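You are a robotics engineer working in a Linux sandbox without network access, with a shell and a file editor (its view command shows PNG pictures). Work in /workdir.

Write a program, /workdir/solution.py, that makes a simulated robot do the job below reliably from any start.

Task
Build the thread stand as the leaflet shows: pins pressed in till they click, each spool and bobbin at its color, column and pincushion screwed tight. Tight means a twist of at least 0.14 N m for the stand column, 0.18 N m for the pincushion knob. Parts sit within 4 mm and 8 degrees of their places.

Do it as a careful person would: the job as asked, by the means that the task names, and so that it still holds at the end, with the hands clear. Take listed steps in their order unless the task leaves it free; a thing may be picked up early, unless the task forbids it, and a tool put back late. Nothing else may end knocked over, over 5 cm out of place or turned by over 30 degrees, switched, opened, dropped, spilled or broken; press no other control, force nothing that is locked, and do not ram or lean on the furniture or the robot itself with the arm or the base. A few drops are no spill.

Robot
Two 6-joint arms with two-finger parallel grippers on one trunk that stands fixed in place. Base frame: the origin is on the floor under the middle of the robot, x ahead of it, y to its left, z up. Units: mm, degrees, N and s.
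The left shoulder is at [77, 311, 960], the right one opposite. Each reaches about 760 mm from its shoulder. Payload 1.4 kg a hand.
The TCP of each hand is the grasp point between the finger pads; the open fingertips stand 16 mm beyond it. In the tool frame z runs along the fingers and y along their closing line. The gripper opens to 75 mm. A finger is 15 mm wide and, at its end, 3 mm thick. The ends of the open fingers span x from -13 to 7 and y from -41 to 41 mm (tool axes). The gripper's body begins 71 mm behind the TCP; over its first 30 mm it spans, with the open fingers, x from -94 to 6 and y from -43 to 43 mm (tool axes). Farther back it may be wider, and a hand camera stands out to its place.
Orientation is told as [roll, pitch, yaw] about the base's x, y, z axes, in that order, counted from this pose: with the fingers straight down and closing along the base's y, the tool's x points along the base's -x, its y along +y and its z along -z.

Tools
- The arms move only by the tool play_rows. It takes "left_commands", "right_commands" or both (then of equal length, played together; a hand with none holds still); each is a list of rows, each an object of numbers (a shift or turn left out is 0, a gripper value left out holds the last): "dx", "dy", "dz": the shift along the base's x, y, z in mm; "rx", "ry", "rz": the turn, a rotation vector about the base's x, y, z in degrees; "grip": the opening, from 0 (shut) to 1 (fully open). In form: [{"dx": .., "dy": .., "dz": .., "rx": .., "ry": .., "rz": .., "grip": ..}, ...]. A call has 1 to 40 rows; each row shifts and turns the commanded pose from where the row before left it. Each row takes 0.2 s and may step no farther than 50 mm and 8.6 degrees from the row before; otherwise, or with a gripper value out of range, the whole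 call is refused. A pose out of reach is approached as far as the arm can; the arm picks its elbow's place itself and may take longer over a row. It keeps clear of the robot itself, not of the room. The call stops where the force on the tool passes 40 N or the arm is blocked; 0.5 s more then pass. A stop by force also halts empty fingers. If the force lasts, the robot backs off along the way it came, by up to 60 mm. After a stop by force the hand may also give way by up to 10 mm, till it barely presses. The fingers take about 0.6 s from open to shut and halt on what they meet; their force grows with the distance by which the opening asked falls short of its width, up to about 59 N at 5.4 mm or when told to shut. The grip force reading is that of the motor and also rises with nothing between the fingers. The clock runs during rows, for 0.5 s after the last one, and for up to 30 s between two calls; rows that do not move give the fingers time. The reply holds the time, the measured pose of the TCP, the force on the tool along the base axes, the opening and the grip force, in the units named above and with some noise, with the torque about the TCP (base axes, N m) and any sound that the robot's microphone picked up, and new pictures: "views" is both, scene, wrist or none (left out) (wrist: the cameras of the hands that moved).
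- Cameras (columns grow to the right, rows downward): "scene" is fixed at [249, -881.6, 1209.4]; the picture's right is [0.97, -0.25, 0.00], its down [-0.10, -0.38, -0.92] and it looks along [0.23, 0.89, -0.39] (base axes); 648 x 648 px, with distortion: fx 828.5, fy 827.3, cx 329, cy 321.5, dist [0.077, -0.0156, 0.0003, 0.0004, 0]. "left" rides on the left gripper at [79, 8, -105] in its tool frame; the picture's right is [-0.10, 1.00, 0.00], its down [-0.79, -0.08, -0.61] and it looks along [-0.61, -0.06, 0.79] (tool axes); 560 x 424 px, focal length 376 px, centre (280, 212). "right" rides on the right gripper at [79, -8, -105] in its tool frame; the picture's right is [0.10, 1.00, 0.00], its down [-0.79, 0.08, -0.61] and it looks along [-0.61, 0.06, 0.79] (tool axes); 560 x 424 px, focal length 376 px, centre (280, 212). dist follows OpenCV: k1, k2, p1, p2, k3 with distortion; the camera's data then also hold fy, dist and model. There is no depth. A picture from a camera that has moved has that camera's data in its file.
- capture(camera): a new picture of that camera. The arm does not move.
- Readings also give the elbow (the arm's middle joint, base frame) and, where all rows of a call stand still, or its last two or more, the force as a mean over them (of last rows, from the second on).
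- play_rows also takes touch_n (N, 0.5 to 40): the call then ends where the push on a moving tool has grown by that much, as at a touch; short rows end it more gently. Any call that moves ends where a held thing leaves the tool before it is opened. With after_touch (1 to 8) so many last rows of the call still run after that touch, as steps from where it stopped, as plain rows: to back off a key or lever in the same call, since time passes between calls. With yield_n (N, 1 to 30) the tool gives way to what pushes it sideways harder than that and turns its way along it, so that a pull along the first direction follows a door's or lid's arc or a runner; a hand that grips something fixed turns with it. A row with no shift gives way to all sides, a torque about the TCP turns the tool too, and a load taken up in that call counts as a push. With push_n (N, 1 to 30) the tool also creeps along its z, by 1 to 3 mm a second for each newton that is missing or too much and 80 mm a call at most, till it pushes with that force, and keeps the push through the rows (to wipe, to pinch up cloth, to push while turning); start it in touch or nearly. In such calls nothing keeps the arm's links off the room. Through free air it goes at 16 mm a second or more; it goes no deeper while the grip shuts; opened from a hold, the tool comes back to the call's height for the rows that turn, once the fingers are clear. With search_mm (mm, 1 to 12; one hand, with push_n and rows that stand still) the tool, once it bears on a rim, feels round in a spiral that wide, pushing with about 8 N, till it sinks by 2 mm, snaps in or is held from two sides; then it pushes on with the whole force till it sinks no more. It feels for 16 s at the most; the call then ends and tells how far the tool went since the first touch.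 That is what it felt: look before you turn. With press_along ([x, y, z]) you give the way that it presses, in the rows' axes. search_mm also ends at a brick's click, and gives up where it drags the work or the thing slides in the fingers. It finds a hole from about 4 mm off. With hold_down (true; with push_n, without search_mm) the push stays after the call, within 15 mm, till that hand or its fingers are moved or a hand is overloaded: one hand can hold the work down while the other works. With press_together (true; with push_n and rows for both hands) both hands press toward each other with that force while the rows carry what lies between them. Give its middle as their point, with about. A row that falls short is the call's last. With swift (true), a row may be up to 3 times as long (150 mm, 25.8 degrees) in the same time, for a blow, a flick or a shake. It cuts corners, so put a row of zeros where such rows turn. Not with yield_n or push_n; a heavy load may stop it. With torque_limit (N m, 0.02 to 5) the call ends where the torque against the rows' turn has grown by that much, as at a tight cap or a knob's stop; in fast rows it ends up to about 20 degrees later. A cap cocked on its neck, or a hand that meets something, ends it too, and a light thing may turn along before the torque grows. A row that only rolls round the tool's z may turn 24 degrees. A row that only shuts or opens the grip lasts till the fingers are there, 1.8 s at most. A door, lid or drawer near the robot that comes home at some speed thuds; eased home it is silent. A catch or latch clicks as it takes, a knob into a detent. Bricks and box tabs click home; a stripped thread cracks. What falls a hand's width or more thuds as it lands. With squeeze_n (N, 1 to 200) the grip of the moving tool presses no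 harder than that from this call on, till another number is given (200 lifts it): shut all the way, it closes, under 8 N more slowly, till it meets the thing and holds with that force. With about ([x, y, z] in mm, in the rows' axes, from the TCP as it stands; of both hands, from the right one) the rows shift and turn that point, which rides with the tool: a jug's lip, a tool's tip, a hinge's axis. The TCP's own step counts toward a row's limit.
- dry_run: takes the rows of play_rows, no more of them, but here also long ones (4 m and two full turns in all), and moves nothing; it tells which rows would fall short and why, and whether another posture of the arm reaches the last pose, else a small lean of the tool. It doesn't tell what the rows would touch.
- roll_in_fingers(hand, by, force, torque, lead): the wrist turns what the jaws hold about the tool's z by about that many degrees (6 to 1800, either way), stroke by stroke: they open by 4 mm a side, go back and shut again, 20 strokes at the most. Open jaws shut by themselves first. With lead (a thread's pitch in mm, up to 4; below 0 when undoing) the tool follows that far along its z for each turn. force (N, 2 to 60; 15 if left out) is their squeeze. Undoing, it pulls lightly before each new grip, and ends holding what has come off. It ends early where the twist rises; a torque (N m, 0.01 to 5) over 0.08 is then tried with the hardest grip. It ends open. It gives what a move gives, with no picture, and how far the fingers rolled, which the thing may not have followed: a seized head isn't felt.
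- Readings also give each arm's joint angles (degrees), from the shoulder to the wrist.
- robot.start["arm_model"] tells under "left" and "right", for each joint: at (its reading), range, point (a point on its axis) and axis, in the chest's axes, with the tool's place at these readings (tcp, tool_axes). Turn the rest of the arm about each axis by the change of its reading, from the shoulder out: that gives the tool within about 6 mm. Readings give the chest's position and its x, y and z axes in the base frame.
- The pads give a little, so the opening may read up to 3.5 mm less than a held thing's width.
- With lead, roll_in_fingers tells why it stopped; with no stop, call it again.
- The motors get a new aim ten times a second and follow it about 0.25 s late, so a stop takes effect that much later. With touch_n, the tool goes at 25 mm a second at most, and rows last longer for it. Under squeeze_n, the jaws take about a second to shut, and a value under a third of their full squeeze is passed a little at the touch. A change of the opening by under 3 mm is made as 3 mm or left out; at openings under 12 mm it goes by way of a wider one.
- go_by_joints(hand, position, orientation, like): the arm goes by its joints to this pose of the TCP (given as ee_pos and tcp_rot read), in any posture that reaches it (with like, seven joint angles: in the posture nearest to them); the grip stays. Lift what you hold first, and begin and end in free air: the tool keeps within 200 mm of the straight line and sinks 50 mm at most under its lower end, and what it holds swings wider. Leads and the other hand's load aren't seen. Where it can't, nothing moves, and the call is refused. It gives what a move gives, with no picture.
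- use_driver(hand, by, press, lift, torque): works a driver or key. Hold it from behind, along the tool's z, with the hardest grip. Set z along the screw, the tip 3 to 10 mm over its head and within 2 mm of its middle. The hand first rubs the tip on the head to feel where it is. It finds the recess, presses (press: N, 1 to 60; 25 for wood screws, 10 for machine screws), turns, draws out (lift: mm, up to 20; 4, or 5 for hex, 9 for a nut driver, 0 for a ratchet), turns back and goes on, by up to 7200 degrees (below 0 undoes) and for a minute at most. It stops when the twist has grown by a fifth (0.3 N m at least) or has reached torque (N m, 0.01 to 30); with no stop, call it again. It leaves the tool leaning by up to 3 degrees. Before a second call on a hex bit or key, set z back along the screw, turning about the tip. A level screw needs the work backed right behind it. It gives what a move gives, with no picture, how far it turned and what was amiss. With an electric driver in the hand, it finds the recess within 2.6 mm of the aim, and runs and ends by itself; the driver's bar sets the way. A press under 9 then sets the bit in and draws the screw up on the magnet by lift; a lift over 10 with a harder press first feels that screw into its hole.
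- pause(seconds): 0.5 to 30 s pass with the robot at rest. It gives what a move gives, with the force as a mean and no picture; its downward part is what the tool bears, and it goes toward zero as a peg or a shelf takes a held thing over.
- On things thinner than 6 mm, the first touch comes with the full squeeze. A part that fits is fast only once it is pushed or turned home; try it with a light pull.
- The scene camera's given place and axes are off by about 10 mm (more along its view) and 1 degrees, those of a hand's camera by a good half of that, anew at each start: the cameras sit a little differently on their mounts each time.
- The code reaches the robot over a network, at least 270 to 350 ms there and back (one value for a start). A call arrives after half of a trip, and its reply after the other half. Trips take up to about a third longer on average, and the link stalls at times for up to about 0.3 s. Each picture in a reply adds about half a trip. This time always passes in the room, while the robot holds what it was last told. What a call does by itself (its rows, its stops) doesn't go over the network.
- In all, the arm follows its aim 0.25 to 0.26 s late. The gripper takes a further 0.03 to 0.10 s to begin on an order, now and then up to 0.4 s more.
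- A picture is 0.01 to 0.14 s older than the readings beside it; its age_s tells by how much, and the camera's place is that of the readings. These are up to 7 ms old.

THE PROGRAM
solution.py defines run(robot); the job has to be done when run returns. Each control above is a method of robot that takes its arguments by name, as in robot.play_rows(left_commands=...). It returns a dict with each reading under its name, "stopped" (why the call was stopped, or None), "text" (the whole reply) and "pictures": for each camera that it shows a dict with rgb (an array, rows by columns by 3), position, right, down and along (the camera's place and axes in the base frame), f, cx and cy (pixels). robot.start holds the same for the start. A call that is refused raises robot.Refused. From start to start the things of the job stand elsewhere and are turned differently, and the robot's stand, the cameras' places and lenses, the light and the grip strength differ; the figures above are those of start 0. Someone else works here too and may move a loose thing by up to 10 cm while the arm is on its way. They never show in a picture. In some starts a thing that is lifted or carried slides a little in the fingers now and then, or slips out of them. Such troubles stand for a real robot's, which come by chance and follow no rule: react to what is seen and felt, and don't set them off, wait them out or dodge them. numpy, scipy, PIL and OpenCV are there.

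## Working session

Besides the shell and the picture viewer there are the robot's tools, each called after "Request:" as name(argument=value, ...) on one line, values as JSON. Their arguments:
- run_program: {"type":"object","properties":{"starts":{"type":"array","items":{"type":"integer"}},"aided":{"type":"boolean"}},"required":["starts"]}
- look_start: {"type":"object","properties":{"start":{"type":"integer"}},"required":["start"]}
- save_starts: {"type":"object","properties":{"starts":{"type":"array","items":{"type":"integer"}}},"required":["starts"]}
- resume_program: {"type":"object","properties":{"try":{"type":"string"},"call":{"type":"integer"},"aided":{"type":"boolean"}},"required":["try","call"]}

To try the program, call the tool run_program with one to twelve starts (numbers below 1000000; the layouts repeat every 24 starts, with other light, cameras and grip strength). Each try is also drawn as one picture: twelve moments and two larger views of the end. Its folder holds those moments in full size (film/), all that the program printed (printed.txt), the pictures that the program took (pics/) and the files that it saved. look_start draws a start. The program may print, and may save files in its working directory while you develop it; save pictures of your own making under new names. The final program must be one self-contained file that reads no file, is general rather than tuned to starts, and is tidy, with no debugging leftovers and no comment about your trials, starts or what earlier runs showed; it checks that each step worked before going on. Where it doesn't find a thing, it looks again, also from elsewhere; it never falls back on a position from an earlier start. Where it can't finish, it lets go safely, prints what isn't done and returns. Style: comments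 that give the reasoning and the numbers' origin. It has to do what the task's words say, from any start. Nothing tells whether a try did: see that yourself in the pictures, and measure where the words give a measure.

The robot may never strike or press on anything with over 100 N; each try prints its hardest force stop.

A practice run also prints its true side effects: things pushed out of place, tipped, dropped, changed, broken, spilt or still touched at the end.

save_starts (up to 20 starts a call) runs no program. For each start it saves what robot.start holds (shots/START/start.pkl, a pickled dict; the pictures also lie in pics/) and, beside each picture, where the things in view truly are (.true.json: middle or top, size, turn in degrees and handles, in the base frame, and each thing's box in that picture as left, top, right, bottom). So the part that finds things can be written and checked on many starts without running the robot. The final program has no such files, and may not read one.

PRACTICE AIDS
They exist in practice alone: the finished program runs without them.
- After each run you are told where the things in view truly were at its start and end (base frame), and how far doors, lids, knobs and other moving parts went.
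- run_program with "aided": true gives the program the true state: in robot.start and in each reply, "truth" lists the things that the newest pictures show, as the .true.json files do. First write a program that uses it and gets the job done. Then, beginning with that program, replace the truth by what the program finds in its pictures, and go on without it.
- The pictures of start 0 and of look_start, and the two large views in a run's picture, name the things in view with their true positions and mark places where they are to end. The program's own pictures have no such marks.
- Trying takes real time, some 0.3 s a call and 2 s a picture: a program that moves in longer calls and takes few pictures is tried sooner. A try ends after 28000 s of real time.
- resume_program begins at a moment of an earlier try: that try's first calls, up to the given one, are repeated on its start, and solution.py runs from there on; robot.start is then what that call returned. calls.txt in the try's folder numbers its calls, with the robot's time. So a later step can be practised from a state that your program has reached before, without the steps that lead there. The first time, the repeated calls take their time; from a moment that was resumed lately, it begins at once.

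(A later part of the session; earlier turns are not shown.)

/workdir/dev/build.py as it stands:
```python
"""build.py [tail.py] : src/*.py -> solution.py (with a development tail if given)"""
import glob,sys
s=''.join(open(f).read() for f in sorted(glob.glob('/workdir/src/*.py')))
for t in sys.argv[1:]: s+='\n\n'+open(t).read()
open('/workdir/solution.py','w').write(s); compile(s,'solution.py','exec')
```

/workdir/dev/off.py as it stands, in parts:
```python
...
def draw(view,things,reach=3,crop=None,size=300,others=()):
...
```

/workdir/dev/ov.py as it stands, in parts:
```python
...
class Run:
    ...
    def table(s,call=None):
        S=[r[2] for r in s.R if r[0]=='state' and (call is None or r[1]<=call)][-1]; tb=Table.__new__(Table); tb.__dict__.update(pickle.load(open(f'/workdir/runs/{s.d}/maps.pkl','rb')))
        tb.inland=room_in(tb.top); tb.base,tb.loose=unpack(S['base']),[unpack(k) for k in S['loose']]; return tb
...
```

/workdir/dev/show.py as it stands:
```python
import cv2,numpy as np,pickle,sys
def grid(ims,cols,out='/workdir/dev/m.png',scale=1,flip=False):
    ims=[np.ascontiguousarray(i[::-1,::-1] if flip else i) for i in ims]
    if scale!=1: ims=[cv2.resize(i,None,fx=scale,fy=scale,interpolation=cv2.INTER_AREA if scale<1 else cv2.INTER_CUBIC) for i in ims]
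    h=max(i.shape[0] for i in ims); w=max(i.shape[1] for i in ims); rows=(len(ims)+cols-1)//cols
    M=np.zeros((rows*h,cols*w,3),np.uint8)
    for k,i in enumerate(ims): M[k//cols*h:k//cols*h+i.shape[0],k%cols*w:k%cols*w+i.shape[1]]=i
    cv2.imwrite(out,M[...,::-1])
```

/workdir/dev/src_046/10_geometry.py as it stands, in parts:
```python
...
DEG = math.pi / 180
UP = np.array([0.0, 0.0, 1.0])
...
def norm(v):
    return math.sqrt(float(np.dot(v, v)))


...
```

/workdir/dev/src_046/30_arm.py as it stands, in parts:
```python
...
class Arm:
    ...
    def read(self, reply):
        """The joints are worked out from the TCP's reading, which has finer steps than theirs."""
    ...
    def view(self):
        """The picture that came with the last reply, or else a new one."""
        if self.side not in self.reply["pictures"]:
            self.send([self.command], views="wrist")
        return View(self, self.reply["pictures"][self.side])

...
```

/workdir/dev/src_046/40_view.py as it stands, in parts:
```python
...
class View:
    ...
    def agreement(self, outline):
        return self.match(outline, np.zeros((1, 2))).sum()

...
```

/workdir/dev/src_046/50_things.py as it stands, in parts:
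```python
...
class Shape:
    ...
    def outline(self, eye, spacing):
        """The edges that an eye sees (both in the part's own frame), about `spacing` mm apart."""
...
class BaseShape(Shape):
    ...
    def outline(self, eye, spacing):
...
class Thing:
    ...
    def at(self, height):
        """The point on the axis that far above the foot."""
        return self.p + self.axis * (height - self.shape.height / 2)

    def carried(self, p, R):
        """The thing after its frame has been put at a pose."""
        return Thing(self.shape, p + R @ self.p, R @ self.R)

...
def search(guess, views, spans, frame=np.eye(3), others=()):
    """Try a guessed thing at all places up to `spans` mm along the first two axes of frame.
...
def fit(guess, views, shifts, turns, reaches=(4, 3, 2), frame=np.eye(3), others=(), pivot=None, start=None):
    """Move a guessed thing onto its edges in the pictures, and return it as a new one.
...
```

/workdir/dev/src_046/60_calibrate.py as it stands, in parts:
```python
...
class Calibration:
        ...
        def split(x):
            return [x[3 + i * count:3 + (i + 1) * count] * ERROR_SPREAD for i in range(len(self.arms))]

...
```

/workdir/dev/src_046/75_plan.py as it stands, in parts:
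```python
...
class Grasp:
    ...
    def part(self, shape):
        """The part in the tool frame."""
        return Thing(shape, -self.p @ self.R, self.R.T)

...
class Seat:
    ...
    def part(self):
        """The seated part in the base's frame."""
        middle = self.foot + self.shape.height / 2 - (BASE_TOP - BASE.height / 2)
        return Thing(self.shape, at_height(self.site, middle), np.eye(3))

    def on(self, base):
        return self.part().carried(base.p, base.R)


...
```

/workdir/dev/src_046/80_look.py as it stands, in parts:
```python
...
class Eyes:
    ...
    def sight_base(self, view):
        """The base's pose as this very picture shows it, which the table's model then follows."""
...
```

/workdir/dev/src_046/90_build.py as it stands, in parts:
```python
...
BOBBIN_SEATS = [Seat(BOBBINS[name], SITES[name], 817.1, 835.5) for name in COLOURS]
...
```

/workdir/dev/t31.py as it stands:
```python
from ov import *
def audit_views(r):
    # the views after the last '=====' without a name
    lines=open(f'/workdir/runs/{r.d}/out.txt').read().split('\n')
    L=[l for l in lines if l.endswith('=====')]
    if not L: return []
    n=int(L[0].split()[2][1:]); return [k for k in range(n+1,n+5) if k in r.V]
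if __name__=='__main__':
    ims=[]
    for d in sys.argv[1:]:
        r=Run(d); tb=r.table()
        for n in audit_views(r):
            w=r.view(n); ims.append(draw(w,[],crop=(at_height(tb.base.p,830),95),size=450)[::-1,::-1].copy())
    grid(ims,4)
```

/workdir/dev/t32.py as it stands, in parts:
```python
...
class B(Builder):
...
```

```bash
cd /workdir/dev; python build.py >/dev/null; python ov.py 046_start180 '[197,198,199,200,201,202]' 3 520; cat off.py | head -40
```

```text
"""Offline: exec the sources, fake arms/views from the 009 runs."""
import sys,glob,pickle,time; sys.path.insert(0,'/workdir/dev')
for _f in sorted(glob.glob('/workdir/src/*.py')): exec(compile(open(_f).read(),_f,'exec'))
from show import grid
np.set_printoptions(precision=2,suppress=True,linewidth=200)
def draw(view,things,reach=3,crop=None,size=300,others=()):
    im=np.clip(view.image*210,0,255).astype(np.uint8)
    if crop is None: k,o=1,np.zeros(2)
    else:
        c=view.project(crop[0]); r=crop[1]*view.f/norm(crop[0]-view.eye); k=size/(2*r); o=c-r
        im=cv2.warpAffine(im,np.array([[1/k,0,o[0]],[0,1/k,o[1]]]),(size,size),flags=cv2.INTER_CUBIC|cv2.WARP_INVERSE_MAP)
    for t in things:
        ol=t.outline(view,others)
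        if len(ol[0])==0: continue
        seen,found,n,px=view.edges(ol,reach); uv=view.project(ol[0])
        for a,b,s,f in zip((uv-o)*k,(px-o)*k,seen,found):
            if s: cv2.circle(im,tuple(int(x*16) for x in a),12 if crop else 8,(0,255,0) if f>.5 and norm(a-b)/k<1 else (255,0,0),-1,cv2.LINE_AA,4)
    return im
def load9(s):
    import v as _v
    V=_v.load(s)
    class Rb: start=V[0]['r']
    arms={h:Arm(Rb,h) for h in('left','right')}; views=[]
    for v in V:
        a=arms[v['h']]; a.read(v['r']); a.command=v['qc']; w=View(a,v['pic']); w.tag=v['tag']; w.truth=v['r']['truth']; views+=[w]*int(v['q'][2]>.6 and not(s==9 and v is V[16]))
    return arms,views
def calibrate(arms,views,verbose=False):
    C=Calibration(list(arms.values()))
    for a in arms.values(): C.add_fingers([w for w in views if w.arm is a])
    C.solve(); [w.place() for w in views]
    ok=[C.add(w) for w in views]; m=C.solve(); [w.place() for w in views]
    if verbose: print(''.join('x' if o else '.' for o in ok),'miss %.2f'%m)
    return C
def loadrun(d,final=True):
    """Views of a dev run; with final, all get the arm's last calibration."""
    L=pickle.load(open(f'/workdir/runs/{d}/views.pkl','rb')); st=pickle.load(open('/workdir/shots/0/start.pkl','rb'))
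    class Rb: start=st
    arms={h:Arm(Rb,h) for h in('left','right')}; views=[]
    for v in L: arms[v['side']].errors=v['errors']
    last={h:a.errors for h,a in arms.items()}
```

View /workdir/dev/m.png

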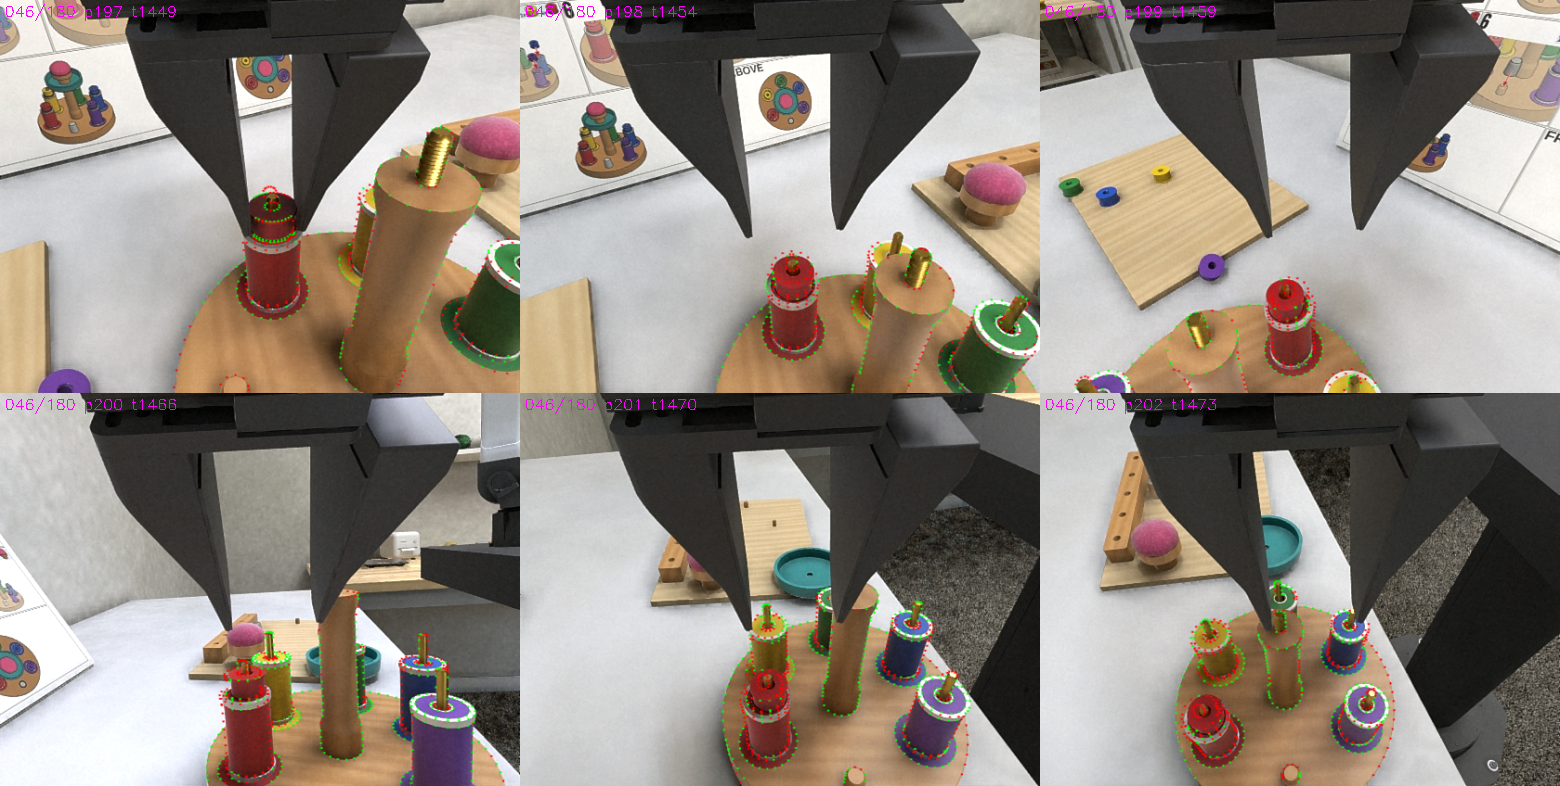

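```bash
cd /workdir/dev; cat t34.py; cat trace.py | head -140
```

```text
from t32 import *
import re
mode=sys.argv[1]
for d in sys.argv[2:]:
    r=Run(d); L=open(f'/workdir/runs/{r.d}/out.txt').read()
    if mode=='b':
        b=B(r.table()); V=[r.view(n) for n in audit_views(r)]
        for w in V: w.arm.held=None
        print(d,[int(b.pin_rise(s,x,V)) for s,x in zip(PIN_SEATS,BOBBIN_SEATS)],flush=True)
    else:
        o=[]
        for m in re.finditer(r' c(\d+) p(\d+) checked (\w+) spool \S+ looks \d\n.* c(\d+) p\d+ ===== ',L):
            k=list(COLOURS).index(m.group(3)); b=B(r.table(int(m.group(4)))); w=r.view(int(m.group(2))); w.arm.held=None
            o.append(int(b.pin_rise(PIN_SEATS[k],SPOOL_SEATS[k],[w])))
        print(d,o,flush=True)
import sys,pickle,time,traceback
np.set_printoptions(precision=1,suppress=True,linewidth=200)
class Spy:
    def __init__(s,robot): s.r=robot; s.calls=0; s.pics=0; s.t=robot.start['time_s']; s.start=robot.start; s.Refused=robot.Refused; s.truth={}
    def __getattr__(s,n):
        f=getattr(s.r,n)
        def g(**k):
            r=f(**k); s.calls+=1; s.t=r['time_s']
            if r['pictures']:
                s.pics+=1
                for p in r['pictures'].values(): p['n']=s.pics
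            if r['stopped']: say('STOP',r['stopped'])
            if r.get('heard'): say('heard',r['heard'])
            return r
        return g
SPY=None; REC=None
def say(*a): print('%4.0f c%d p%d'%(SPY.t,SPY.calls,SPY.pics),*a)
def rec(*a): pickle.dump(a,REC); REC.flush()
def pack(t): return None if t is None else (t.shape.name,t.p,t.R,[(x.shape.name,x.p) for x in getattr(t.shape,'parts',[])],t.support,t.evidence)
_vi=View.__init__
def _view_init(self,arm,picture):
    _vi(self,arm,picture); self.n=picture.get('n',0); self.truth=arm.reply.get('truth')
    rec('view',self.n,dict(side=arm.side,motors=arm.motors,command=arm.command,opening=arm.opening,errors=arm.errors,t=SPY.t,truth=self.truth,white=arm.white,held=pack(arm.held),pic={k:picture[k] for k in('f','cx','cy')}))
View.__init__=_view_init
def wrap_(cls,name,after=None,before=None):
    f=getattr(cls,name)
    def g(self,*a,**k):
        c0=time.process_time(); b=before(self,*a,**k) if before else None
        try: r=f(self,*a,**k)
        except Trouble as e: say('!',name,e); raise
        if after: after(self,r,b,time.process_time()-c0,*a,**k)
        return r
    setattr(cls,name,g)
def tl(t): return '%s %s t%.0f s%.2f e%.0f'%(t.shape.name,t.p,angle(t.axis,UP)/DEG,t.support,t.evidence)
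TN={'spool':'embroidery spool','bobbin':'bobbin','dish':'notions dish','thimble':'thimble','pin':'spool pin','column':'stand column','pincushion':'pincushion knob'}
def _base(s,r,b,c,view):
    rec('fit',view.n,'base',pack(r)); say('  base',r.p,'d',r.p-b.p,'yaw%+.1f'%(turn_of(r.R@b.R.T)[2]/DEG),'s%.2f e%.0f'%(r.support,r.evidence))
wrap_(Eyes,'sight_base',_base,lambda s,v:s.table.base)
def _held(s,r,b,c,view,*a,**k):
    t=r.carried(*view.tool); t.support,t.evidence=r.support,r.evidence; rec('fit',view.n,'held',pack(t)); say('  held d',r.p-b.p,'turn',turn_of(swing(b.axis,r.axis))/DEG,'s%.2f e%.0f'%(r.support,r.evidence),'SLID' if s.gripped is not b else '','w',view.arm.opening)
wrap_(Hands,'sight_held',_held,lambda s,v,*a,**k:s.gripped)
def _insp(s,r,b,c,guess):
    say('inspect',guess.shape.name,guess.p,'->',tl(r[0]) if r[0] else None,'cpu%.0f'%c)
    for v in r[1]: rec('fit',v.n,'inspect',pack(r[0] or guess))
wrap_(Eyes,'inspect',_insp)
def _refit(s,r,b,c,thing,views):
    if sys._getframe(2).f_code.co_name=='reach': rec('fit',views[-1].n,'reach%d'%len(views),pack(r)); say('  refit',len(views),'d',r.p-thing.p,'s%.2f e%.0f'%(r.support,r.evidence))
wrap_(Eyes,'refit',_refit)
def hl(h): return '%s lean%.0f d%.0f az%.0f c%.1f'%(h.arm.side,h.grasp.lean/DEG,h.grasp.pad[2],math.atan2(*-h.grasp.hand(h.thing)[1][1::-1,0])/DEG,h.cost)
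wrap_(Planner,'plan',lambda s,r,b,c,*a:say('route','TURN%.0f'%(r[0]/DEG) if r[0] else '',hl(r[1]),'->',hl(r[2]),r[2].thing.p,'t%.0f'%(angle(r[2].thing.axis,UP)/DEG),'SEAT' if r[3] else 'REST','gap',r[1].grasp.gap,'cpu%.0f'%c))
wrap_(Builder,'turn_base',lambda s,r,b,c,by:say('turned %.0f'%(by/DEG)))
wrap_(Arm,'settle',lambda s,r,b,c,*a,**k:k.get('tries')!=0 and say('  settle %.1f in %d'%(r,SPY.calls-b)),lambda *a,**k:SPY.calls)
def ft(a): return 'F %s'%np.array(a.reply[a.side+'_contact_force'])
wrap_(Arm,'sink',lambda s,r,b,c,way,force:say('  sink %.1f:'%way,s.pose()[0]-b[0],'in',SPY.calls-b[1],ft(s)),lambda s,*a:(s.pose()[0],SPY.calls))
wrap_(Hands,'close',lambda s,r,b,c,arm,g,sh:say('  close',arm.opening,arm.reply[arm.side+'_grasp_force']))
wrap_(Hands,'put',lambda s,r,b,c,h:say('put',tl(s.table.loose[-1])))
wrap_(Builder,'insert',lambda s,r,b,c,h,seat:say('inserted',seat.shape.name))
def tru(arm):
    if not arm.held or not arm.reply.get('truth'): return ''
    t=arm.held.carried(*arm.pose()); L=[x for x in arm.reply['truth'] if x['name']==TN[t.shape.name.split()[-1]] and norm(x['centre']-t.p)<25]
    return 'bel %.1f true %s t%s'%(t.at(0)[2],L[0]['foot_top_z'][0],L[0]['tilt']) if L else ''
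wrap_(Builder,'sink_and_aim',lambda s,r,b,c,arm,seat,*a:say('  depth %.1f'%s.depth(arm,seat,*r),tru(arm)))
wrap_(Builder,'bearing_aim',lambda s,r,b,c,arm,seat,*a:say('  bears',arm.held.shape.name,'%.1f'%b),lambda s,*a:s.depth(*a))
wrap_(Builder,'lower',lambda s,r,b,c,arm,seat,*a:say('  lowered',r,'%.1f'%s.depth(arm,seat,*a),tru(arm)))
wrap_(Builder,'check',lambda s,r,b,c,seat,*a:say('checked',seat.shape.name,'%.1f'%r,'looks',SPY.pics-b),lambda *a:SPY.pics)
wrap_(Builder,'slide_base',lambda s,r,b,c,h,shift:say('slid base',hl(h),shift))
wrap_(Builder,'lift_off',lambda s,r,b,c,*a:say('lifted off'))
wrap_(Builder,'pin_rise',lambda s,r,b,c,*a:say('pin rise',r,'cpu%.0f'%c))
wrap_(Builder,'press_anew',lambda s,r,b,c,*a:say('pressed anew',r))
wrap_(Builder,'press_home',lambda s,r,b,c,*a:say('pressed home'))
def _sent(s,r,b,c,*a,**k):
    rec('send',SPY.calls,SPY.t,s.side,s.command,s.motors,s.lead.copy(),s.reply[s.side+'_contact_force'],s.reply[s.side+'_torque'],sys._getframe(2).f_code.co_name)
    if sys._getframe(3).f_code.co_name=='press':
        L=sys._getframe(3).f_locals; h,t=s.pose(); g=h+t@L['foot']-L['p']-L['R']@L['foot']; say('    push',L['force'],'deep %.1f'%(L['depth']-g[2]-.18*L['force']),g[:2],turn_of(t@L['R'].T)/DEG,ft(s))
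wrap_(Arm,'send',_sent)
wrap_(Builder,'press',lambda s,r,b,c,arm,*a,**k:say('press',arm.clicked,r,SPY.calls-b,ft(arm)),lambda *a,**k:SPY.calls)
wrap_(Builder,'off_seat',lambda s,r,b,c,seat,v:say('height',seat.shape.name,*([None] if r is None else ['s%.2f'%r.support,'t%.0f'%(angle(r.axis,UP)/DEG),'%.1f'%r.p[2]])))
wrap_(Builder,'swing_round',lambda s,r,b,c,arm,pose,ax,an,push=0,**k:push and say('  swing %.0f push %d twist %.2f'%(an[-1]/DEG,push,r),ft(arm)))
wrap_(Planner,'stroke',lambda s,r,b,c,*a:sys._getframe(2).f_code.co_name!='plan' and say('stroke',r[0] and hl(r[0]),'%.0f'%(r[1]/DEG)))
def _surv(s,r,b,c):
    say('survey cpu%.0f'%c,'base',s.table.base.p,'front',MAP_X[s.table.top].min(),'; '.join('%s %s t%.0f s%.2f'%(t.shape.name,t.p[:2].astype(int),angle(t.axis,UP)/DEG,t.support) for t in s.table.loose if t.support<.5 or angle(t.axis,UP)>.2))
wrap_(Eyes,'survey',_surv)
wrap_(Calibration,'solve',lambda s,r,b,c:say('calib %.2f'%r,len(s.sightings)))
SEATS=[x for seats in STEPS for x in seats]
def state(s,*a):
    say('=====',*[x[0].shape.name for x in a]); tb=s.table
    rec('state',SPY.calls,dict(mounted=[SEATS.index(x) for x in s.mounted],done=[SEATS.index(x) for x in s.done],arms=[(a.errors,a.command,a.lead,a.white) for a in s.arms],base=pack(tb.base),loose=[pack(t) for t in tb.loose]))
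    pickle.dump({k:v for k,v in tb.__dict__.items() if k not in('base','loose')},open('maps.pkl','wb'))
wrap_(Builder,'advance',None,state); wrap_(Builder,'audit',None,state)
def records(d):
    f=open(f'/workdir/runs/{d}/rec.pkl','rb'); o=[]
    while True:
        try: o.append(pickle.load(f))
        except EOFError: return o
ALLSHAPES={s.name:s for s in [STUD,PEG,COLUMN,PIN,THIMBLE,DISH,CUSHION,*SPOOLS.values(),*BOBBINS.values()]}
def unpack(k):
    t=Thing(BaseShape([Thing(ALLSHAPES[n],p,np.eye(3)) for n,p in k[3]]) if k[0]=='base' else ALLSHAPES[k[0]],k[1],k[2]); t.support,t.evidence=k[4:]; return t
def resumed(robot,d,call):
    S=[r[2] for r in records(d) if r[0]=='state' and r[1]==call][-1]; b=Builder(robot)
    for a,v in zip(b.arms,S['arms']): a.errors,a.command,a.lead,a.white=v
    tb=b.table=Table.__new__(Table); tb.__dict__.update(pickle.load(open(f'/workdir/runs/{d}/maps.pkl','rb')))
    tb.base,tb.loose=unpack(S['base']),[unpack(k) for k in S['loose']]; b.planner=Planner(b.arms,tb)
    b.mounted={SEATS[i]:p for i,p in zip(S['mounted'],tb.base.shape.parts[2:])}; b.done={SEATS[i] for i in S['done']}; b.handy=tb.base.p.copy() if b.mounted else None; return b
def onward(b,steps,limit=3600,tries=3):
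    """build, going on past failed steps"""
    for seats in steps:
        sh=seats[0].shape; site=seats[0].site
        if SPY.t>limit: return
        if sh not in(PIN,COLUMN,THIMBLE) and not any(x.shape in(PIN,COLUMN) and apart(x.site,site)<1 for x in b.done): continue
        if 'bobbin' in sh.name and not any('spool' in x.shape.name and apart(x.site,site)<1 for x in b.done): continue
        try:
            for _ in range(4*len(seats)):
                if free:=[x for x in seats if x not in b.done]: b.persist(b.advance,free,tries=tries)
        except Trouble: say('GAVE UP',sh.name)
def dev(f):
    def run(robot):
        global SPY,REC
        SPY=Spy(robot); REC=open('rec.pkl','wb'); sys.stdout=open('out.txt','w',buffering=1); t0=time.time()
        try: f(SPY)
        except Exception: traceback.print_exc(file=sys.stdout)
        finally: say('END real %.0f cpu %.0f'%(time.time()-t0,time.process_time())); sys.stdout=sys.__stdout__
    return run
run=dev(run)
```

```bash
cd /workdir; cat src/50_things.py
```

```text
# ---------------------------------------------------------------------------
# The parts: all are turned shapes, so a profile tells what is seen of them
# from any side and how near a point is to them.
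# ---------------------------------------------------------------------------

TABLE, BOARD_TOP, BASE_TOP = 750.0, 758.0, 771.5


class Shape:
    """A profile of (radius, height, material) runs from the axis at the foot round to the
    axis at the top. A material reaches from its corner to the next. The origin is at half height."""

    def __init__(self, name, profile, reversible=False):
        self.name, self.reversible = name, reversible
        corners = np.array([corner[:2] for corner in profile], float)
        self.radius, self.height = corners[:, 0].max(), corners[:, 1].max()
        self.size = math.hypot(self.radius, self.height / 2)
        self.corners = corners - [0, self.height / 2]
        self.materials = [corner[2] for corner in profile]
        self.runs = np.roll(self.corners, -1, axis=0) - self.corners
        self.lengths = np.hypot(*self.runs.T)
        self.runs /= self.lengths[:, None]
        # Points on the surface, about 3 mm apart.
        rings = [corner + run * way for corner, run, length in zip(self.corners[:-1], self.runs, self.lengths)
                 for way in np.arange(0, length, 3)]
        self.surface = np.array([at_height(r * heading(a), z) for r, z in rings
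                                 for a in np.linspace(0, 2 * math.pi, int(2 * r) + 1, endpoint=False)])
        # A table of signed distances in steps of 0.25 mm, to 12 mm outside the part.
        self.origin = np.array([0.0, -self.height / 2 - 12])
        solid = np.zeros((int(4 * self.height) + 97, int(4 * self.radius) + 49), np.uint8)
        cv2.fillPoly(solid, [np.round((self.corners - self.origin) * 4).astype(np.int32)], 1)
        self.distances = (cv2.distanceTransform(1 - solid, cv2.DIST_L2, 5)
                          - cv2.distanceTransform(solid, cv2.DIST_L2, 5)) / 4

    def distance(self, radius, height):
        rows, columns = self.distances.shape
        column, row = radius * 4 + 0.5, (height - self.origin[1]) * 4 + 0.5
        c, r = np.minimum(column, columns - 1), np.clip(row, 0, rows - 1)
        return self.distances[r.astype(int), c.astype(int)] + np.hypot(column - c, row - r) / 4

    def rest_height(self, tilt):
        """How high the origin is when the shape touches the ground with its axis at this tilt."""
        return (self.corners[:, 0] * math.sin(tilt) - self.corners[:, 1] * math.cos(tilt)).max()

    def outline(self, eye, spacing):
        """The edges that an eye sees (both in the part's own frame), about `spacing` mm apart."""
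        far, bearing = math.hypot(eye[0], eye[1]) + 1e-6, math.atan2(eye[1], eye[0])
        outward = self.runs[:, ::-1] * [1, -1]
        # A band faces the eye where gain * cos(angle from the eye's bearing) > level.
        gain = outward[:, 0] * far
        level = outward[:, 0] * self.corners[:, 0] - outward[:, 1] * (eye[2] - self.corners[:, 1])
        found = []
        for i, (r, z) in enumerate(self.corners):
            (dr, dz), (pr, pz) = self.runs[i], self.runs[i - 1]
            here, before = self.materials[i], self.materials[i - 1]
            if abs(level[i]) < abs(gain[i]) and outward[i, 0] > 0 and here:
                count = max(1, round(self.lengths[i] / spacing))
                way = (np.arange(count) + 0.5) * self.lengths[i] / count
                for side in (-1, 1):
                    a = side * math.acos(level[i] / gain[i])
                    found += [(r + dr * s, z + dz * s, a, dr, 0, dz, -dz, 0, dr, here, 0) for s in way]
            if r < 1:
                continue
            bend = pr * dz - pz * dr
            crease = not here & before or abs(bend) > 0.8
            count = int(np.clip(2 * math.pi * r / spacing, 10, 90))
            for a in (np.arange(count) + 0.5) * 2 * math.pi / count:
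                facing = gain[i] * math.cos(a) > level[i], gain[i - 1] * math.cos(a) > level[i - 1]
                if facing[0] and here and (crease if facing[1] else bend > 0):
                    found.append((r, z, a, 0, 1, 0, dr, 0, dz, here, before * facing[1]))
                elif facing[1] and before and (crease if facing[0] else bend > 0):
                    found.append((r, z, a, 0, 1, 0, -pr, 0, -pz, before, 0))
        rows = np.array(found).reshape(-1, 11)
        c, s = np.cos(rows[:, 2] + bearing), np.sin(rows[:, 2] + bearing)
        points = np.c_[rows[:, 0] * c, rows[:, 0] * s, rows[:, 1]]
        tangents, inward = (np.c_[v[:, 0] * c - v[:, 1] * s, v[:, 0] * s + v[:, 1] * c, v[:, 2]]
                            for v in (rows[:, 3:6], rows[:, 6:9]))
        # Drop what the part itself covers.
        rays = eye - points
        rays /= np.linalg.norm(rays, axis=1)[:, None]
        probes = points[:, None] + rays[:, None] * np.geomspace(1, 2 * self.size, 24)[:, None]
        clear = self.distance(np.hypot(probes[..., 0], probes[..., 1]), probes[..., 2]).min(1) > -0.6
        return [a[clear] for a in (points, tangents, inward, rows[:, 9].astype(np.uint16),
                                   rows[:, 10].astype(np.uint16))]


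# The base, as the leaflet shows it from above: clockwise from the peg, 60 degrees apart.
COLOURS = {"red": RED, "yellow": YELLOW, "green": GREEN, "blue": BLUE, "purple": PURPLE}
SITE_CIRCLE, DISC_RADIUS, DISC_RISE = 57.4, 18.4, 0.6
CENTRE = np.zeros(3)
SITES = {name: SITE_CIRCLE * heading(-60 * DEG * i) for i, name in enumerate(["peg", *COLOURS])}


class BaseShape(Shape):
    """The base adds the rims of its coloured discs, which tell how it is turned, and the
    parts that stand on it. These are upright things in its own frame."""

    def __init__(self, parts=()):
        super().__init__("base", [(0, 0, 0), (82, 0.6, WOOD), (82, 20, WOOD), (0, 20, 0)])
        self.parts = list(parts)

    def outline(self, eye, spacing):
        pieces = [(None, super().outline(eye, 1.5 * spacing))]
        count = int(np.clip(2 * math.pi * DISC_RADIUS / spacing, 16, 48))
        out = np.array([heading(a) for a in np.arange(count) * 2 * math.pi / count])
        for name, colour in COLOURS.items():
            middle = at_height(SITES[name], self.height / 2 + DISC_RISE)
            pieces.append((None, [middle + DISC_RADIUS * out, np.cross(UP, out), -out,
                                  np.full(count, colour, np.uint16), np.full(count, WOOD, np.uint16)]))
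        for part in self.parts:
            points, tangents, inward, inner, outer = part.shape.outline(eye - part.p, spacing)
            # Parts that are only slipped on have a millimetre of play.
            play = 0 if part.shape in (STUD, PEG, COLUMN, PIN) else ROUGH
            pieces.append((part, [part.p + points, tangents, inward, inner | play, outer]))
        columns = [np.concatenate(column) for column in zip(*(piece for _, piece in pieces))]
        owners = np.concatenate([np.full(len(piece[0]), id(owner)) for owner, piece in pieces])
        clear = (owners == id(None)) | (columns[0][:, 2] > self.height / 2 - 0.5)
        for part in self.parts:
            clear &= (owners == id(part)) | ~part.covers(columns[0], eye)
        return [column[clear] for column in columns]


class Thing:
    """A shape at a pose; its axis points from its foot to its top."""

    def __init__(self, shape, p, R):
        self.shape, self.p, self.R = shape, np.array(p, float), R
        self.support = self.evidence = self.in_sight = 0.0

    @property
    def axis(self):
        return self.R[:, 2]

    def at(self, height):
        """The point on the axis that far above the foot."""
        return self.p + self.axis * (height - self.shape.height / 2)

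    def carried(self, p, R):
        """The thing after its frame has been put at a pose."""
        return Thing(self.shape, p + R @ self.p, R @ self.R)

    def relative(self, p, R):
        """The thing in the frame of a pose."""
        thing = copy.copy(self)
        thing.p, thing.R = (self.p - p) @ R, R.T @ self.R
        return thing

    def surface(self):
        return self.p + self.shape.surface @ self.R.T

    def distance(self, points):
        offset = points - self.p
        height = offset @ self.axis
        return self.shape.distance(np.sqrt(np.maximum((offset ** 2).sum(-1) - height ** 2, 0)), height)

    def outline(self, view, others=()):
        spacing = max(4 * norm(view.eye - self.p) / view.f, self.shape.size / 18)
        points, tangents, inward, inner, outer = self.shape.outline((view.eye - self.p) @ self.R, spacing)
        points = self.p + points @ self.R.T
        clear = np.ones(len(points), bool)
        for other in others:
            if norm(other.p - self.p) > 1 or other.shape is not self.shape:
                clear &= ~other.covers(points, view.eye)
        return points[clear], tangents[clear] @ self.R.T, inward[clear] @ self.R.T, inner[clear], outer[clear]

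    def covers(self, points, eye):
        """Which points the cylinder round this thing hides from an eye. The dish is open at the top."""
        start, ray = (eye - self.p) @ self.R, (points - eye) @ self.R
        a = (ray[:, :2] ** 2).sum(1) + 1e-9
        middle = -ray[:, :2] @ start[:2] / a
        spread = middle ** 2 - (start[:2] @ start[:2] - self.shape.radius ** 2) / a
        half = np.sqrt(np.maximum(spread, 0))
        ends = (np.array([[-0.5], [0.5]]) * self.shape.height - start[2]) / (ray[:, 2] + 1e-9)
        enter, leave = np.maximum(middle - half, ends.min(0)), np.minimum(middle + half, ends.max(0))
        covered = (spread > 0) & (enter < np.minimum(leave, 0.985)) & (leave > 0)
        return covered & ((leave < 1) | (ends.min(0) < middle - half)) if self.shape is DISH else covered


def search(guess, views, spans, frame=np.eye(3), others=()):
    """Try a guessed thing at all places up to `spans` mm along the first two axes of frame.

    Returns it at the best one, with the agreement summed over its outline as evidence.
    """
    step = max(1.7 * min(norm(view.eye - guess.p) / view.f for view in views), max(spans) / 22)
    a, b = (grid.ravel() for grid in np.meshgrid(*[np.arange(-int(s / step), int(s / step) + 1) for s in spans]))
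    places = guess.p + step * (np.outer(a, frame[:, 0]) + np.outer(b, frame[:, 1]))
    total = np.zeros(len(places))
    for view in views:
        outline = guess.outline(view, others)
        skip = len(outline[0]) // 90 + 1
        shifts = view.project(places) - view.project(guess.p)
        total += skip * view.match([column[::skip] for column in outline], shifts).sum(0)
    best = (total - 0.1 * abs(total.max()) * (a * a + b * b) * (step / max(spans)) ** 2).argmax()
    thing = Thing(guess.shape, places[best], guess.R)
    thing.evidence = total[best]
    return thing


def fit(guess, views, shifts, turns, reaches=(4, 3, 2), frame=np.eye(3), others=(), pivot=None, start=None):
    """Move a guessed thing onto its edges in the pictures, and return it as a new one.

    shifts (mm) and turns (degrees) say how far off the guess may be along and about the
    axes of frame, at the point pivot. The thing is placed as the last picture shows it; the
    other cameras may be a millimetre off. The result's evidence is the number of its
    outline's points that lie on edges, and its support their share.
    """
    thing = Thing(guess.shape, (start or guess).p, (start or guess).R)
    views, offsets = [copy.copy(view) for view in views], np.zeros(3 * len(views) - 3)
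    prior = np.eye(6 + len(offsets))
    prior[:3, :3] = frame.T / np.array(shifts, float)[:, None]
    prior[3:6, 3:6] = frame.T / (np.array(turns, float)[:, None] * DEG)
    lever = np.zeros(3) if pivot is None else (pivot - guess.p) @ guess.R
    for reach in reaches:
        anchor = thing.p + thing.R @ lever
        slopes, misses, sures, weights, in_sight = [np.zeros((0, len(prior)))], [[]], [[]], [[]], 0
        for index, view in enumerate(views):
            outline = thing.outline(view, others)
            if len(outline[0]) == 0:
                continue
            rough = 1 + (outline[3] >= ROUGH) * 0.8 * view.f / norm(view.eye - thing.p)
            seen, sure, normals, pixels = view.edges(outline, max(reach, round(rough.max())))
            in_sight += seen.sum()
            points, sure, normals, pixels, rough = (a[sure > 0] for a in (outline[0], sure, normals, pixels, rough))
            # How each point's pixel moves along its normal as the point moves.
            local = (points - view.eye) @ view.axes
            slope = np.c_[normals, -(normals * local[:, :2]).sum(1) / local[:, 2]] * (view.f / local[:, 2:])
            slope = slope @ view.axes.T / rough[:, None]
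            own_camera = np.kron(np.eye(len(views))[index, :-1], slope)
            slopes.append(np.c_[slope, np.cross(points - anchor, slope), own_camera])
            misses.append(((pixels - view.project(points)) * normals).sum(1) / rough)
            sures.append(sure)
            # Errors within a picture are related: it counts as 20 points of 0.4 pixels at most.
            weights.append(sure * min(1, 20 / max(sure.sum(), 1)) / 0.4 ** 2)
        slopes, misses, sures, weights = (np.concatenate(a) for a in (slopes, misses, sures, weights))
        drift = prior @ np.r_[anchor - guess.p - guess.R @ lever, turn_of(thing.R @ guess.R.T), offsets]
        left = misses
        for scale in (reach, reach / 2, reach / 3, reach / 3):
            weighted = slopes.T * (weights / (1 + (left / scale) ** 2) ** 2)
            step = np.linalg.solve(weighted @ slopes + prior.T @ prior, weighted @ misses - prior.T @ drift)
            left = misses - slopes @ step
        thing.R = turn(step[3:6]) @ thing.R
        thing.p = anchor + step[:3] - thing.R @ lever
        offsets += step[6:]
        for view, shift in zip(views, step[6:].reshape(-1, 3)):
            view.eye = view.eye - shift
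        thing.evidence = float(sures @ np.exp(-(left / 1.2) ** 2))
        # A handful of points prove nothing, however well they fit.
        thing.support, thing.in_sight = thing.evidence / max(in_sight, 12), in_sight
        if thing.evidence < 3:
            break
    return thing
```

```bash
cd /workdir/dev; cat t32.py; cat > t35.py <<'EOF'
from t32 import *
r=Run('046_start180'); b=B(r.table(613+0) )
tb=r.table(579); seat=BOBBIN_SEATS[0]
b=B(tb); b.mounted[seat]=seat.part(); tb.base.shape.parts.append(b.mounted[seat])
ims=[]
for n in (198,199,200,201,202):
    w=r.view(n); w.arm.held=None
    base=b.sight_base(w); target=seat.on(base)
    others=[base]+[p.carried(base.p,base.R) for p in base.shape.parts if p is not b.mounted[seat]]
    tried=[target.carried(h*UP,np.eye(3)) for h in np.arange(-1,seat.entry-seat.foot+2)]
    start=max(tried,key=lambda t:w.agreement(t.outline(w,others)))
    seen=fit(start,[w],(0.4,0.4,1),(2,2,1),others=others,pivot=start.at(0))
    s2=fit(search(target,[w],(3,3),others=others),[w],(1.2,1.2,1),(2,2,1),others=others)
    print(n,start.p-target.p,seen.p-target.p,'%.2f %.0f'%(seen.support,seen.evidence),'|',s2.p-target.p,'%.2f %.0f'%(s2.support,s2.evidence))
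    ims+= [draw(w,[seen],crop=(target.p,30),size=300,others=others)[::-1,::-1],draw(w,[s2],crop=(target.p,30),size=300,others=others)[::-1,::-1]]
grid(ims[::2]+ims[1::2],5)
EOF
python t35.py; grep -h "^ *[0-9]* c.* height " ../runs/046_*/out.txt ../runs/043_*/out.txt | awk '{n=$5; if($6=="spool"||$6=="bobbin"){n=$5" "$6; v=$7}else v=$6; t[n]++; if(v=="None")k[n]++} END{for(n in t)print n,t[n],k[n]+0}' | sort; grep calib ../runs/046_*/out.txt | awk -F: '{a[$1]=$2} END{for(k in a)print k,a[k]}'
```

```text
from t31 import *
class B(Builder):
    def __init__(s,tb):
        s.table=tb; s.mounted={}
        for seats in STEPS:
            for seat in seats:
                m=[p for p in tb.base.shape.parts if p.shape is seat.shape and apart(p.p,seat.site)<1]
                if m: s.mounted[seat]=m[0]
        s.done=set(s.mounted)
H=np.arange(-2,9)
def scores(b,seat,view):
    bob=next(x for x in b.mounted if x.shape in BOBBINS.values() and apart(x.site,seat.site)<1)
    try: seen=b.off_seat(bob,view); base=b.sight_base(view)
    except Trouble: return None
    if seen is None: return None
    bobbin=seen.carried(bob.on(base).p,np.eye(3))
    others=[p.carried(base.p,base.R) for p in base.shape.parts if apart(p.p,seat.site)>1]
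    out=[]
    top=bobbin.at(bobbin.shape.height)
    for h in H:
        pin=Thing(PIN,top+(835.5-828.7+h-37.5)*UP,np.eye(3))
        o=pin.outline(view,others); keep=o[0][:,2]>top[2]
        sh=np.array([(a,c) for a in(-1,0,1) for c in(-.5,0,.5)])
        out.append(view.match([c[keep] for c in o],sh).sum(0).max() if keep.any() else 0)
    return np.array(out)
np.set_printoptions(precision=1,suppress=True,linewidth=200)
if __name__=='__main__':
  for d in sorted(glob.glob('/workdir/runs/04[03]_*')):
    r=Run(d.split('/')[-1]); N=audit_views(r)
    if not N: continue
    b=B(r.table()); V=[r.view(n) for n in N]; o=[]
    for w in V: w.arm.held=None
    for seat in STEPS[1]:
        S=[s for s in(scores(b,seat,w) for w in V) if s is not None]
        t=np.sum(S,0) if S else np.zeros(len(H))
        o.append('%2d (%.1f/%.1f) %s'%(H[t.argmax()],t.max(),t[2],[int(H[s.argmax()]) for s in S]))
    print(r.d[:3],r.d[9:],' | '.join(o),flush=True)
198 [0. 0. 6.] [-0.1  0.1  5.7] 0.29 36 | [-3.7  1.2  0.8] 0.67 81
199 [ 0.  0. -1.] [-0.7  0.2 -2.3] 0.43 43 | [-3.5 -0.   1. ] 0.67 73
200 [ 0.  0. -1.] [-0.6 -0.2 -0.9] 0.42 44 | [-2.9  1.9  0.8] 0.63 70
201 [ 0.  0. -1.] [-0.8  0.1 -1.7] 0.39 42 | [-2.9  1.   0.7] 0.65 71
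202 [ 0.  0. -1.] [-1.1  0.3 -2.2] 0.40 37 | [-3.   0.8  0.7] 0.63 62
blue bobbin 140 21
blue spool 62 8
column 315 0
dish 40 0
green bobbin 150 18
green spool 62 8
pin 124 9
pincushion 402 0
purple bobbin 145 24
purple spool 63 9
red bobbin 151 15
red spool 60 6
thimble 59 19
yellow bobbin 153 20
yellow spool 62 8
../runs/046_start176/out.txt  126 c35 p28 calib 0.80 17
../runs/046_start149/out.txt  120 c34 p28 calib 0.83 16
../runs/046_start183/out.txt  116 c34 p28 calib 0.91 15
../runs/046_start174/out.txt  123 c35 p28 calib 0.69 16
../runs/046_start191/out.txt  129 c35 p28 calib 0.70 18
../runs/046_start190/out.txt  122 c35 p28 calib 0.63 16
../runs/046_start180/out.txt  122 c35 p28 calib 0.62 16
../runs/046_start171/out.txt  123 c35 p28 calib 0.51 16
../runs/046_start179/out.txt  121 c35 p28 calib 0.73 18
../runs/046_start170/out.txt  121 c35 p28 calib 0.64 16
../runs/046_start178/out.txt  117 c34 p28 calib 0.65 17
../runs/046_start168/out.txt  120 c34 p28 calib 0.82 18
```

View /workdir/dev/m.png

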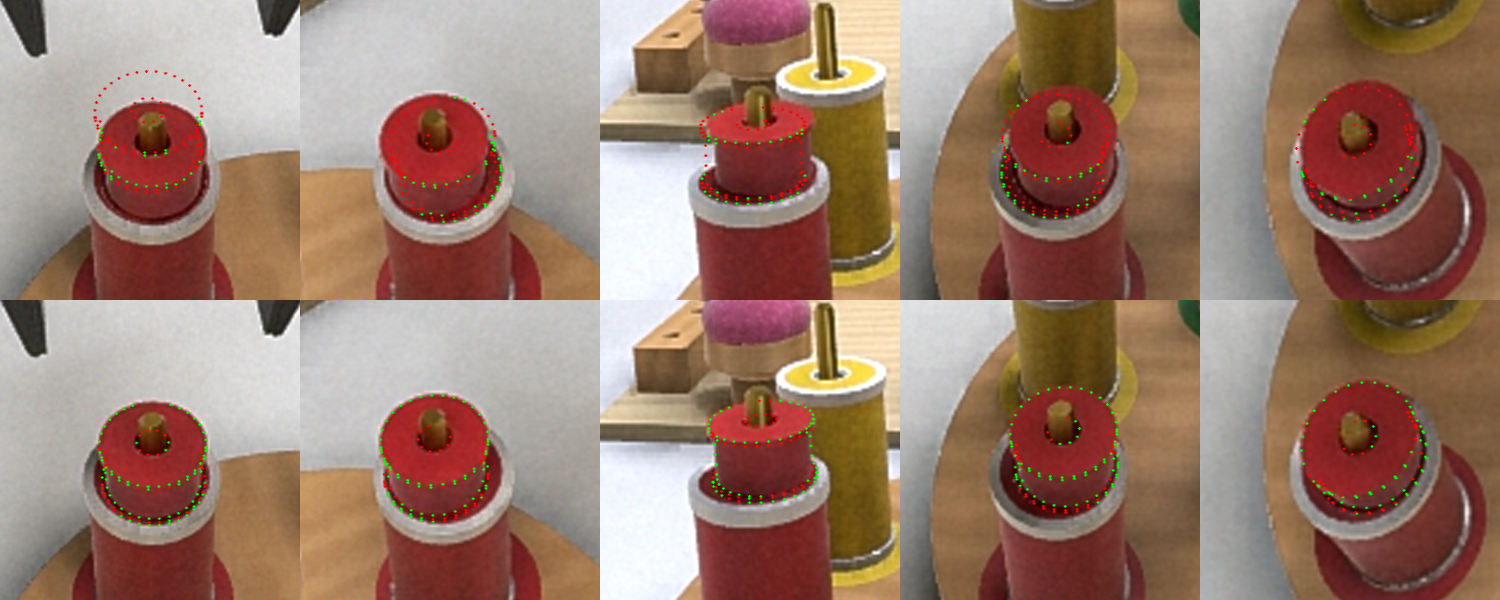

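```bash
cd /workdir/dev; cat > t36.py <<'EOF'
from ov import *
r=Run('046_start180'); last=None
for n,v in sorted(r.V.items()):
    T=v['truth'] or []
    b=[t for t in T if t['name']=='thread stand base']
    if not b: continue
    b=b[0]; site=np.array(b['centre'][:2])+57.4*np.array([math.cos((b['turn']-148)*DEG),math.sin((b['turn']-148)*DEG)]) if 'turn' in b else None
    o=[(t['name'][-6:],tuple(int(x) for x in np.array(t['centre'])-np.r_[b['centre'][:2],0]),t.get('tilt')) for t in T if norm(np.array(t['centre'][:2])-[459,138])<12]
    if o!=last: print(n,int(v['t']),b['centre'],o)
    last=o
EOF
python t36.py | head -60; grep -n "=====\|press\|heard\|lowered\|height" ../runs/046_start180/out.txt | sed -n 20,90p | cut -c1-130
```

```text
1 7 [587.0, 143.0, 767.0] []
115 943 [406.0, 121.0, 767.0] [('ol pin', (54, 17, 798), 0)]
133 1067 [406.0, 121.0, 767.0] [(' spool', (55, 16, 878), 0), ('ol pin', (54, 17, 798), 0)]
134 1072 [406.0, 121.0, 767.0] [(' spool', (57, 18, 862), 0), ('ol pin', (54, 17, 798), 0)]
135 1075 [406.0, 121.0, 767.0] [(' spool', (56, 16, 862), 0), ('ol pin', (54, 17, 798), 0)]
136 1080 [406.0, 121.0, 767.0] [(' spool', (53, 17, 848), 2), ('ol pin', (54, 17, 798), 1)]
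137 1090 [406.0, 121.0, 767.0] [(' spool', (53, 17, 795), 0), ('ol pin', (54, 17, 798), 1)]
138 1096 [406.0, 121.0, 767.0] [(' spool', (53, 17, 794), 0), ('ol pin', (54, 17, 798), 1)]
147 1148 [406.0, 120.0, 767.0] [(' spool', (53, 18, 794), 0), ('ol pin', (54, 18, 798), 1)]
164 1247 [406.0, 120.0, 767.0] [(' spool', (53, 18, 794), 0), ('ol pin', (54, 18, 798), 0)]
175 1321 [406.0, 120.0, 767.0] [(' spool', (53, 18, 795), 0), ('ol pin', (54, 18, 798), 0)]
176 1327 [406.0, 120.0, 767.0] [(' spool', (53, 18, 794), 0), ('ol pin', (54, 18, 798), 0)]
186 1385 [406.0, 120.0, 767.0] [(' spool', (54, 18, 794), 0), ('ol pin', (54, 18, 798), 0)]
193 1418 [406.0, 120.0, 767.0] [(' spool', (54, 18, 794), 0), ('bobbin', (56, 15, 864), 0), ('ol pin', (54, 18, 798), 0)]
194 1425 [406.0, 120.0, 767.0] [(' spool', (54, 18, 794), 0), ('bobbin', (58, 16, 847), 1), ('ol pin', (54, 18, 798), 0)]
195 1428 [406.0, 120.0, 767.0] [(' spool', (54, 18, 794), 0), ('bobbin', (57, 17, 846), 1), ('ol pin', (54, 18, 798), 0)]
196 1436 [406.0, 120.0, 767.0] [(' spool', (53, 18, 795), 0), ('bobbin', (51, 19, 831), 3), ('ol pin', (53, 18, 798), 3)]
197 1448 [406.0, 120.0, 767.0] [(' spool', (53, 18, 794), 0), ('bobbin', (51, 18, 823), 3), ('ol pin', (53, 18, 798), 3)]
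198 1454 [406.0, 120.0, 767.0] [(' spool', (53, 18, 794), 0), ('bobbin', (52, 18, 823), 0), ('ol pin', (53, 18, 798), 2)]
168: 618 c225 p72 height pin s0.81 t2 -1.1
170: 624 c229 p73 ===== pin
201: 694 c262 p82 heard snap
204: 696 c263 p82 press True True 5 F [0.9 1.2 3.4]
205: 696 c263 p82   lowered True 14.8 bel 757.9 true 760.0 t2
208: 700 c266 p83 height pin s0.59 t2 9.4
210: 707 c270 p84 ===== pin
244: 772 c302 p94 heard snap
247: 774 c303 p94 press True True 5 F [-1.8 -1.7  4.4]
248: 774 c303 p94   lowered True 14.8 bel 757.9 true 760.0 t1
251: 778 c306 p95 height pin s0.62 t2 9.3
253: 783 c309 p96 ===== pin
291: 898 c357 p109 heard snap
294: 900 c358 p109 press True True 4 F [ 0.3 -0.9  1.1]
295: 900 c358 p109   lowered True 14.3 
298: 905 c361 p110 height pin s0.83 t1 0.4
300: 910 c364 p111 ===== pin
342:1022 c417 p125 heard snap
345:1023 c418 p125 press True True 5 F [1.1 0.7 4.6]
346:1023 c418 p125   lowered True 15.5 
349:1028 c421 p126 height pin s0.86 t1 -0.3
351:1033 c424 p127 ===== red spool
377:1090 c447 p137   lowered True 63.8 bel 772.3 true 772.0 t0
380:1097 c450 p138 height red spool s0.66 t0 -0.4
382:1097 c450 p138 ===== yellow spool
405:1148 c473 p147   lowered True 62.5 bel 772.2 true 772.0 t0
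408:1155 c476 p148 height yellow spool s0.54 t1 1.1
410:1155 c476 p148 ===== green spool
423:1198 c493 p155 ===== green spool
449:1261 c521 p165   lowered True 63.3 bel 772.1 true 772.0 t180
452:1268 c524 p166 height green spool s0.68 t0 0.5
454:1268 c524 p166 ===== blue spool
477:1321 c546 p175   lowered True 63.1 bel 772.2 true 772.0 t0
480:1328 c549 p176 height blue spool s0.82 t0 1.2
482:1328 c549 p176 ===== purple spool
508:1386 c576 p186   lowered True 63.7 bel 772.4 true 772.0 t0
511:1392 c579 p187 height purple spool s0.78 t1 0.4
513:1392 c579 p187 ===== red bobbin
539:1449 c606 p197   lowered True 18.0 bel 818.2 true 817.0 t3
542:1454 c609 p198 height red bobbin None
544:1459 c610 p199 height red bobbin None
546:1466 c611 p200 height red bobbin None
548:1470 c612 p201 height red bobbin None
553:1473 c613 p202 ===== red bobbin
561:1581 c641 p228 ===== red bobbin
566:1652 c659 p244 ===== red bobbin
570:1719 c675 p258 ===== red bobbin
575:1794 c693 p274 ===== red bobbin
580:1866 c711 p290 ===== red bobbin
585:1938 c729 p306 ===== red bobbin
590:2009 c747 p322 ===== red bobbin
595:2084 c765 p338 ===== red bobbin
```

```bash
cd /workdir/dev; cat > t37.py <<'EOF'
import re,glob,sys
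n=0;clicks=[]
for f in sorted(glob.glob('/workdir/runs/0[34]*/out.txt')):
    L=open(f).read().split('\n'); seq=[]; d0=''
    for i,l in enumerate(L):
        if m:=re.search(r'  depth (\S+) ?(bel \S+ true (\S+))?',l): d0=m.group(1)+'/'+str(m.group(3))
        if m:=re.search(r'push (\d+) deep (\S+) \[ *(\S+) +(\S+) *\]',l): seq.append((int(m.group(1)),float(m.group(2))))
        if m:=re.search(r' press (True|False) (True|False)',l):
            nxt=L[i+1]; t=re.search(r'true (\S+)',nxt)
            if m.group(1)=='False' and seq: print(f[14:-8],l.split()[1],'d0',d0,' '.join('%.1f'%d for _,d in seq[:-1]),'->',m.group(2),t and t.group(1),'anew' if 'anew' in ' '.join(L[i:i+4]) else '')
            elif seq: clicks.append(seq[-2][0] if len(seq)>1 else 0)
            seq=[]; d0=''
import collections; print(sorted(collections.Counter(clicks).items()))
EOF
python t37.py
```

```text
042_start149 c45 d0 6.5/766.0 7.5 8.1 8.8 -> True 764.0 
043_start149 c262 d0 6.0/777.0 11.8 12.2 12.8 13.2 13.8 14.4 -> True 772.0 
045_start1 c80 d0 6.5/768.0 8.8 -> True 765.0 
045_start13 c90 d0 6.0/769.0 8.8 -> True 766.0 
046_start171 c269 d0 4.7/767.0 6.5 7.6 7.8 7.6 7.4 7.8 8.6 11.8 -> False 763.0 
046_start178 c359 d0 1.9/772.0 2.2 1.9 1.9 -> False 772.0 
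046_start178 c539 d0 2.6/None 2.3 2.2 2.0 -> False None 
[(6, 12), (9, 44), (12, 60), (21, 1)]
```

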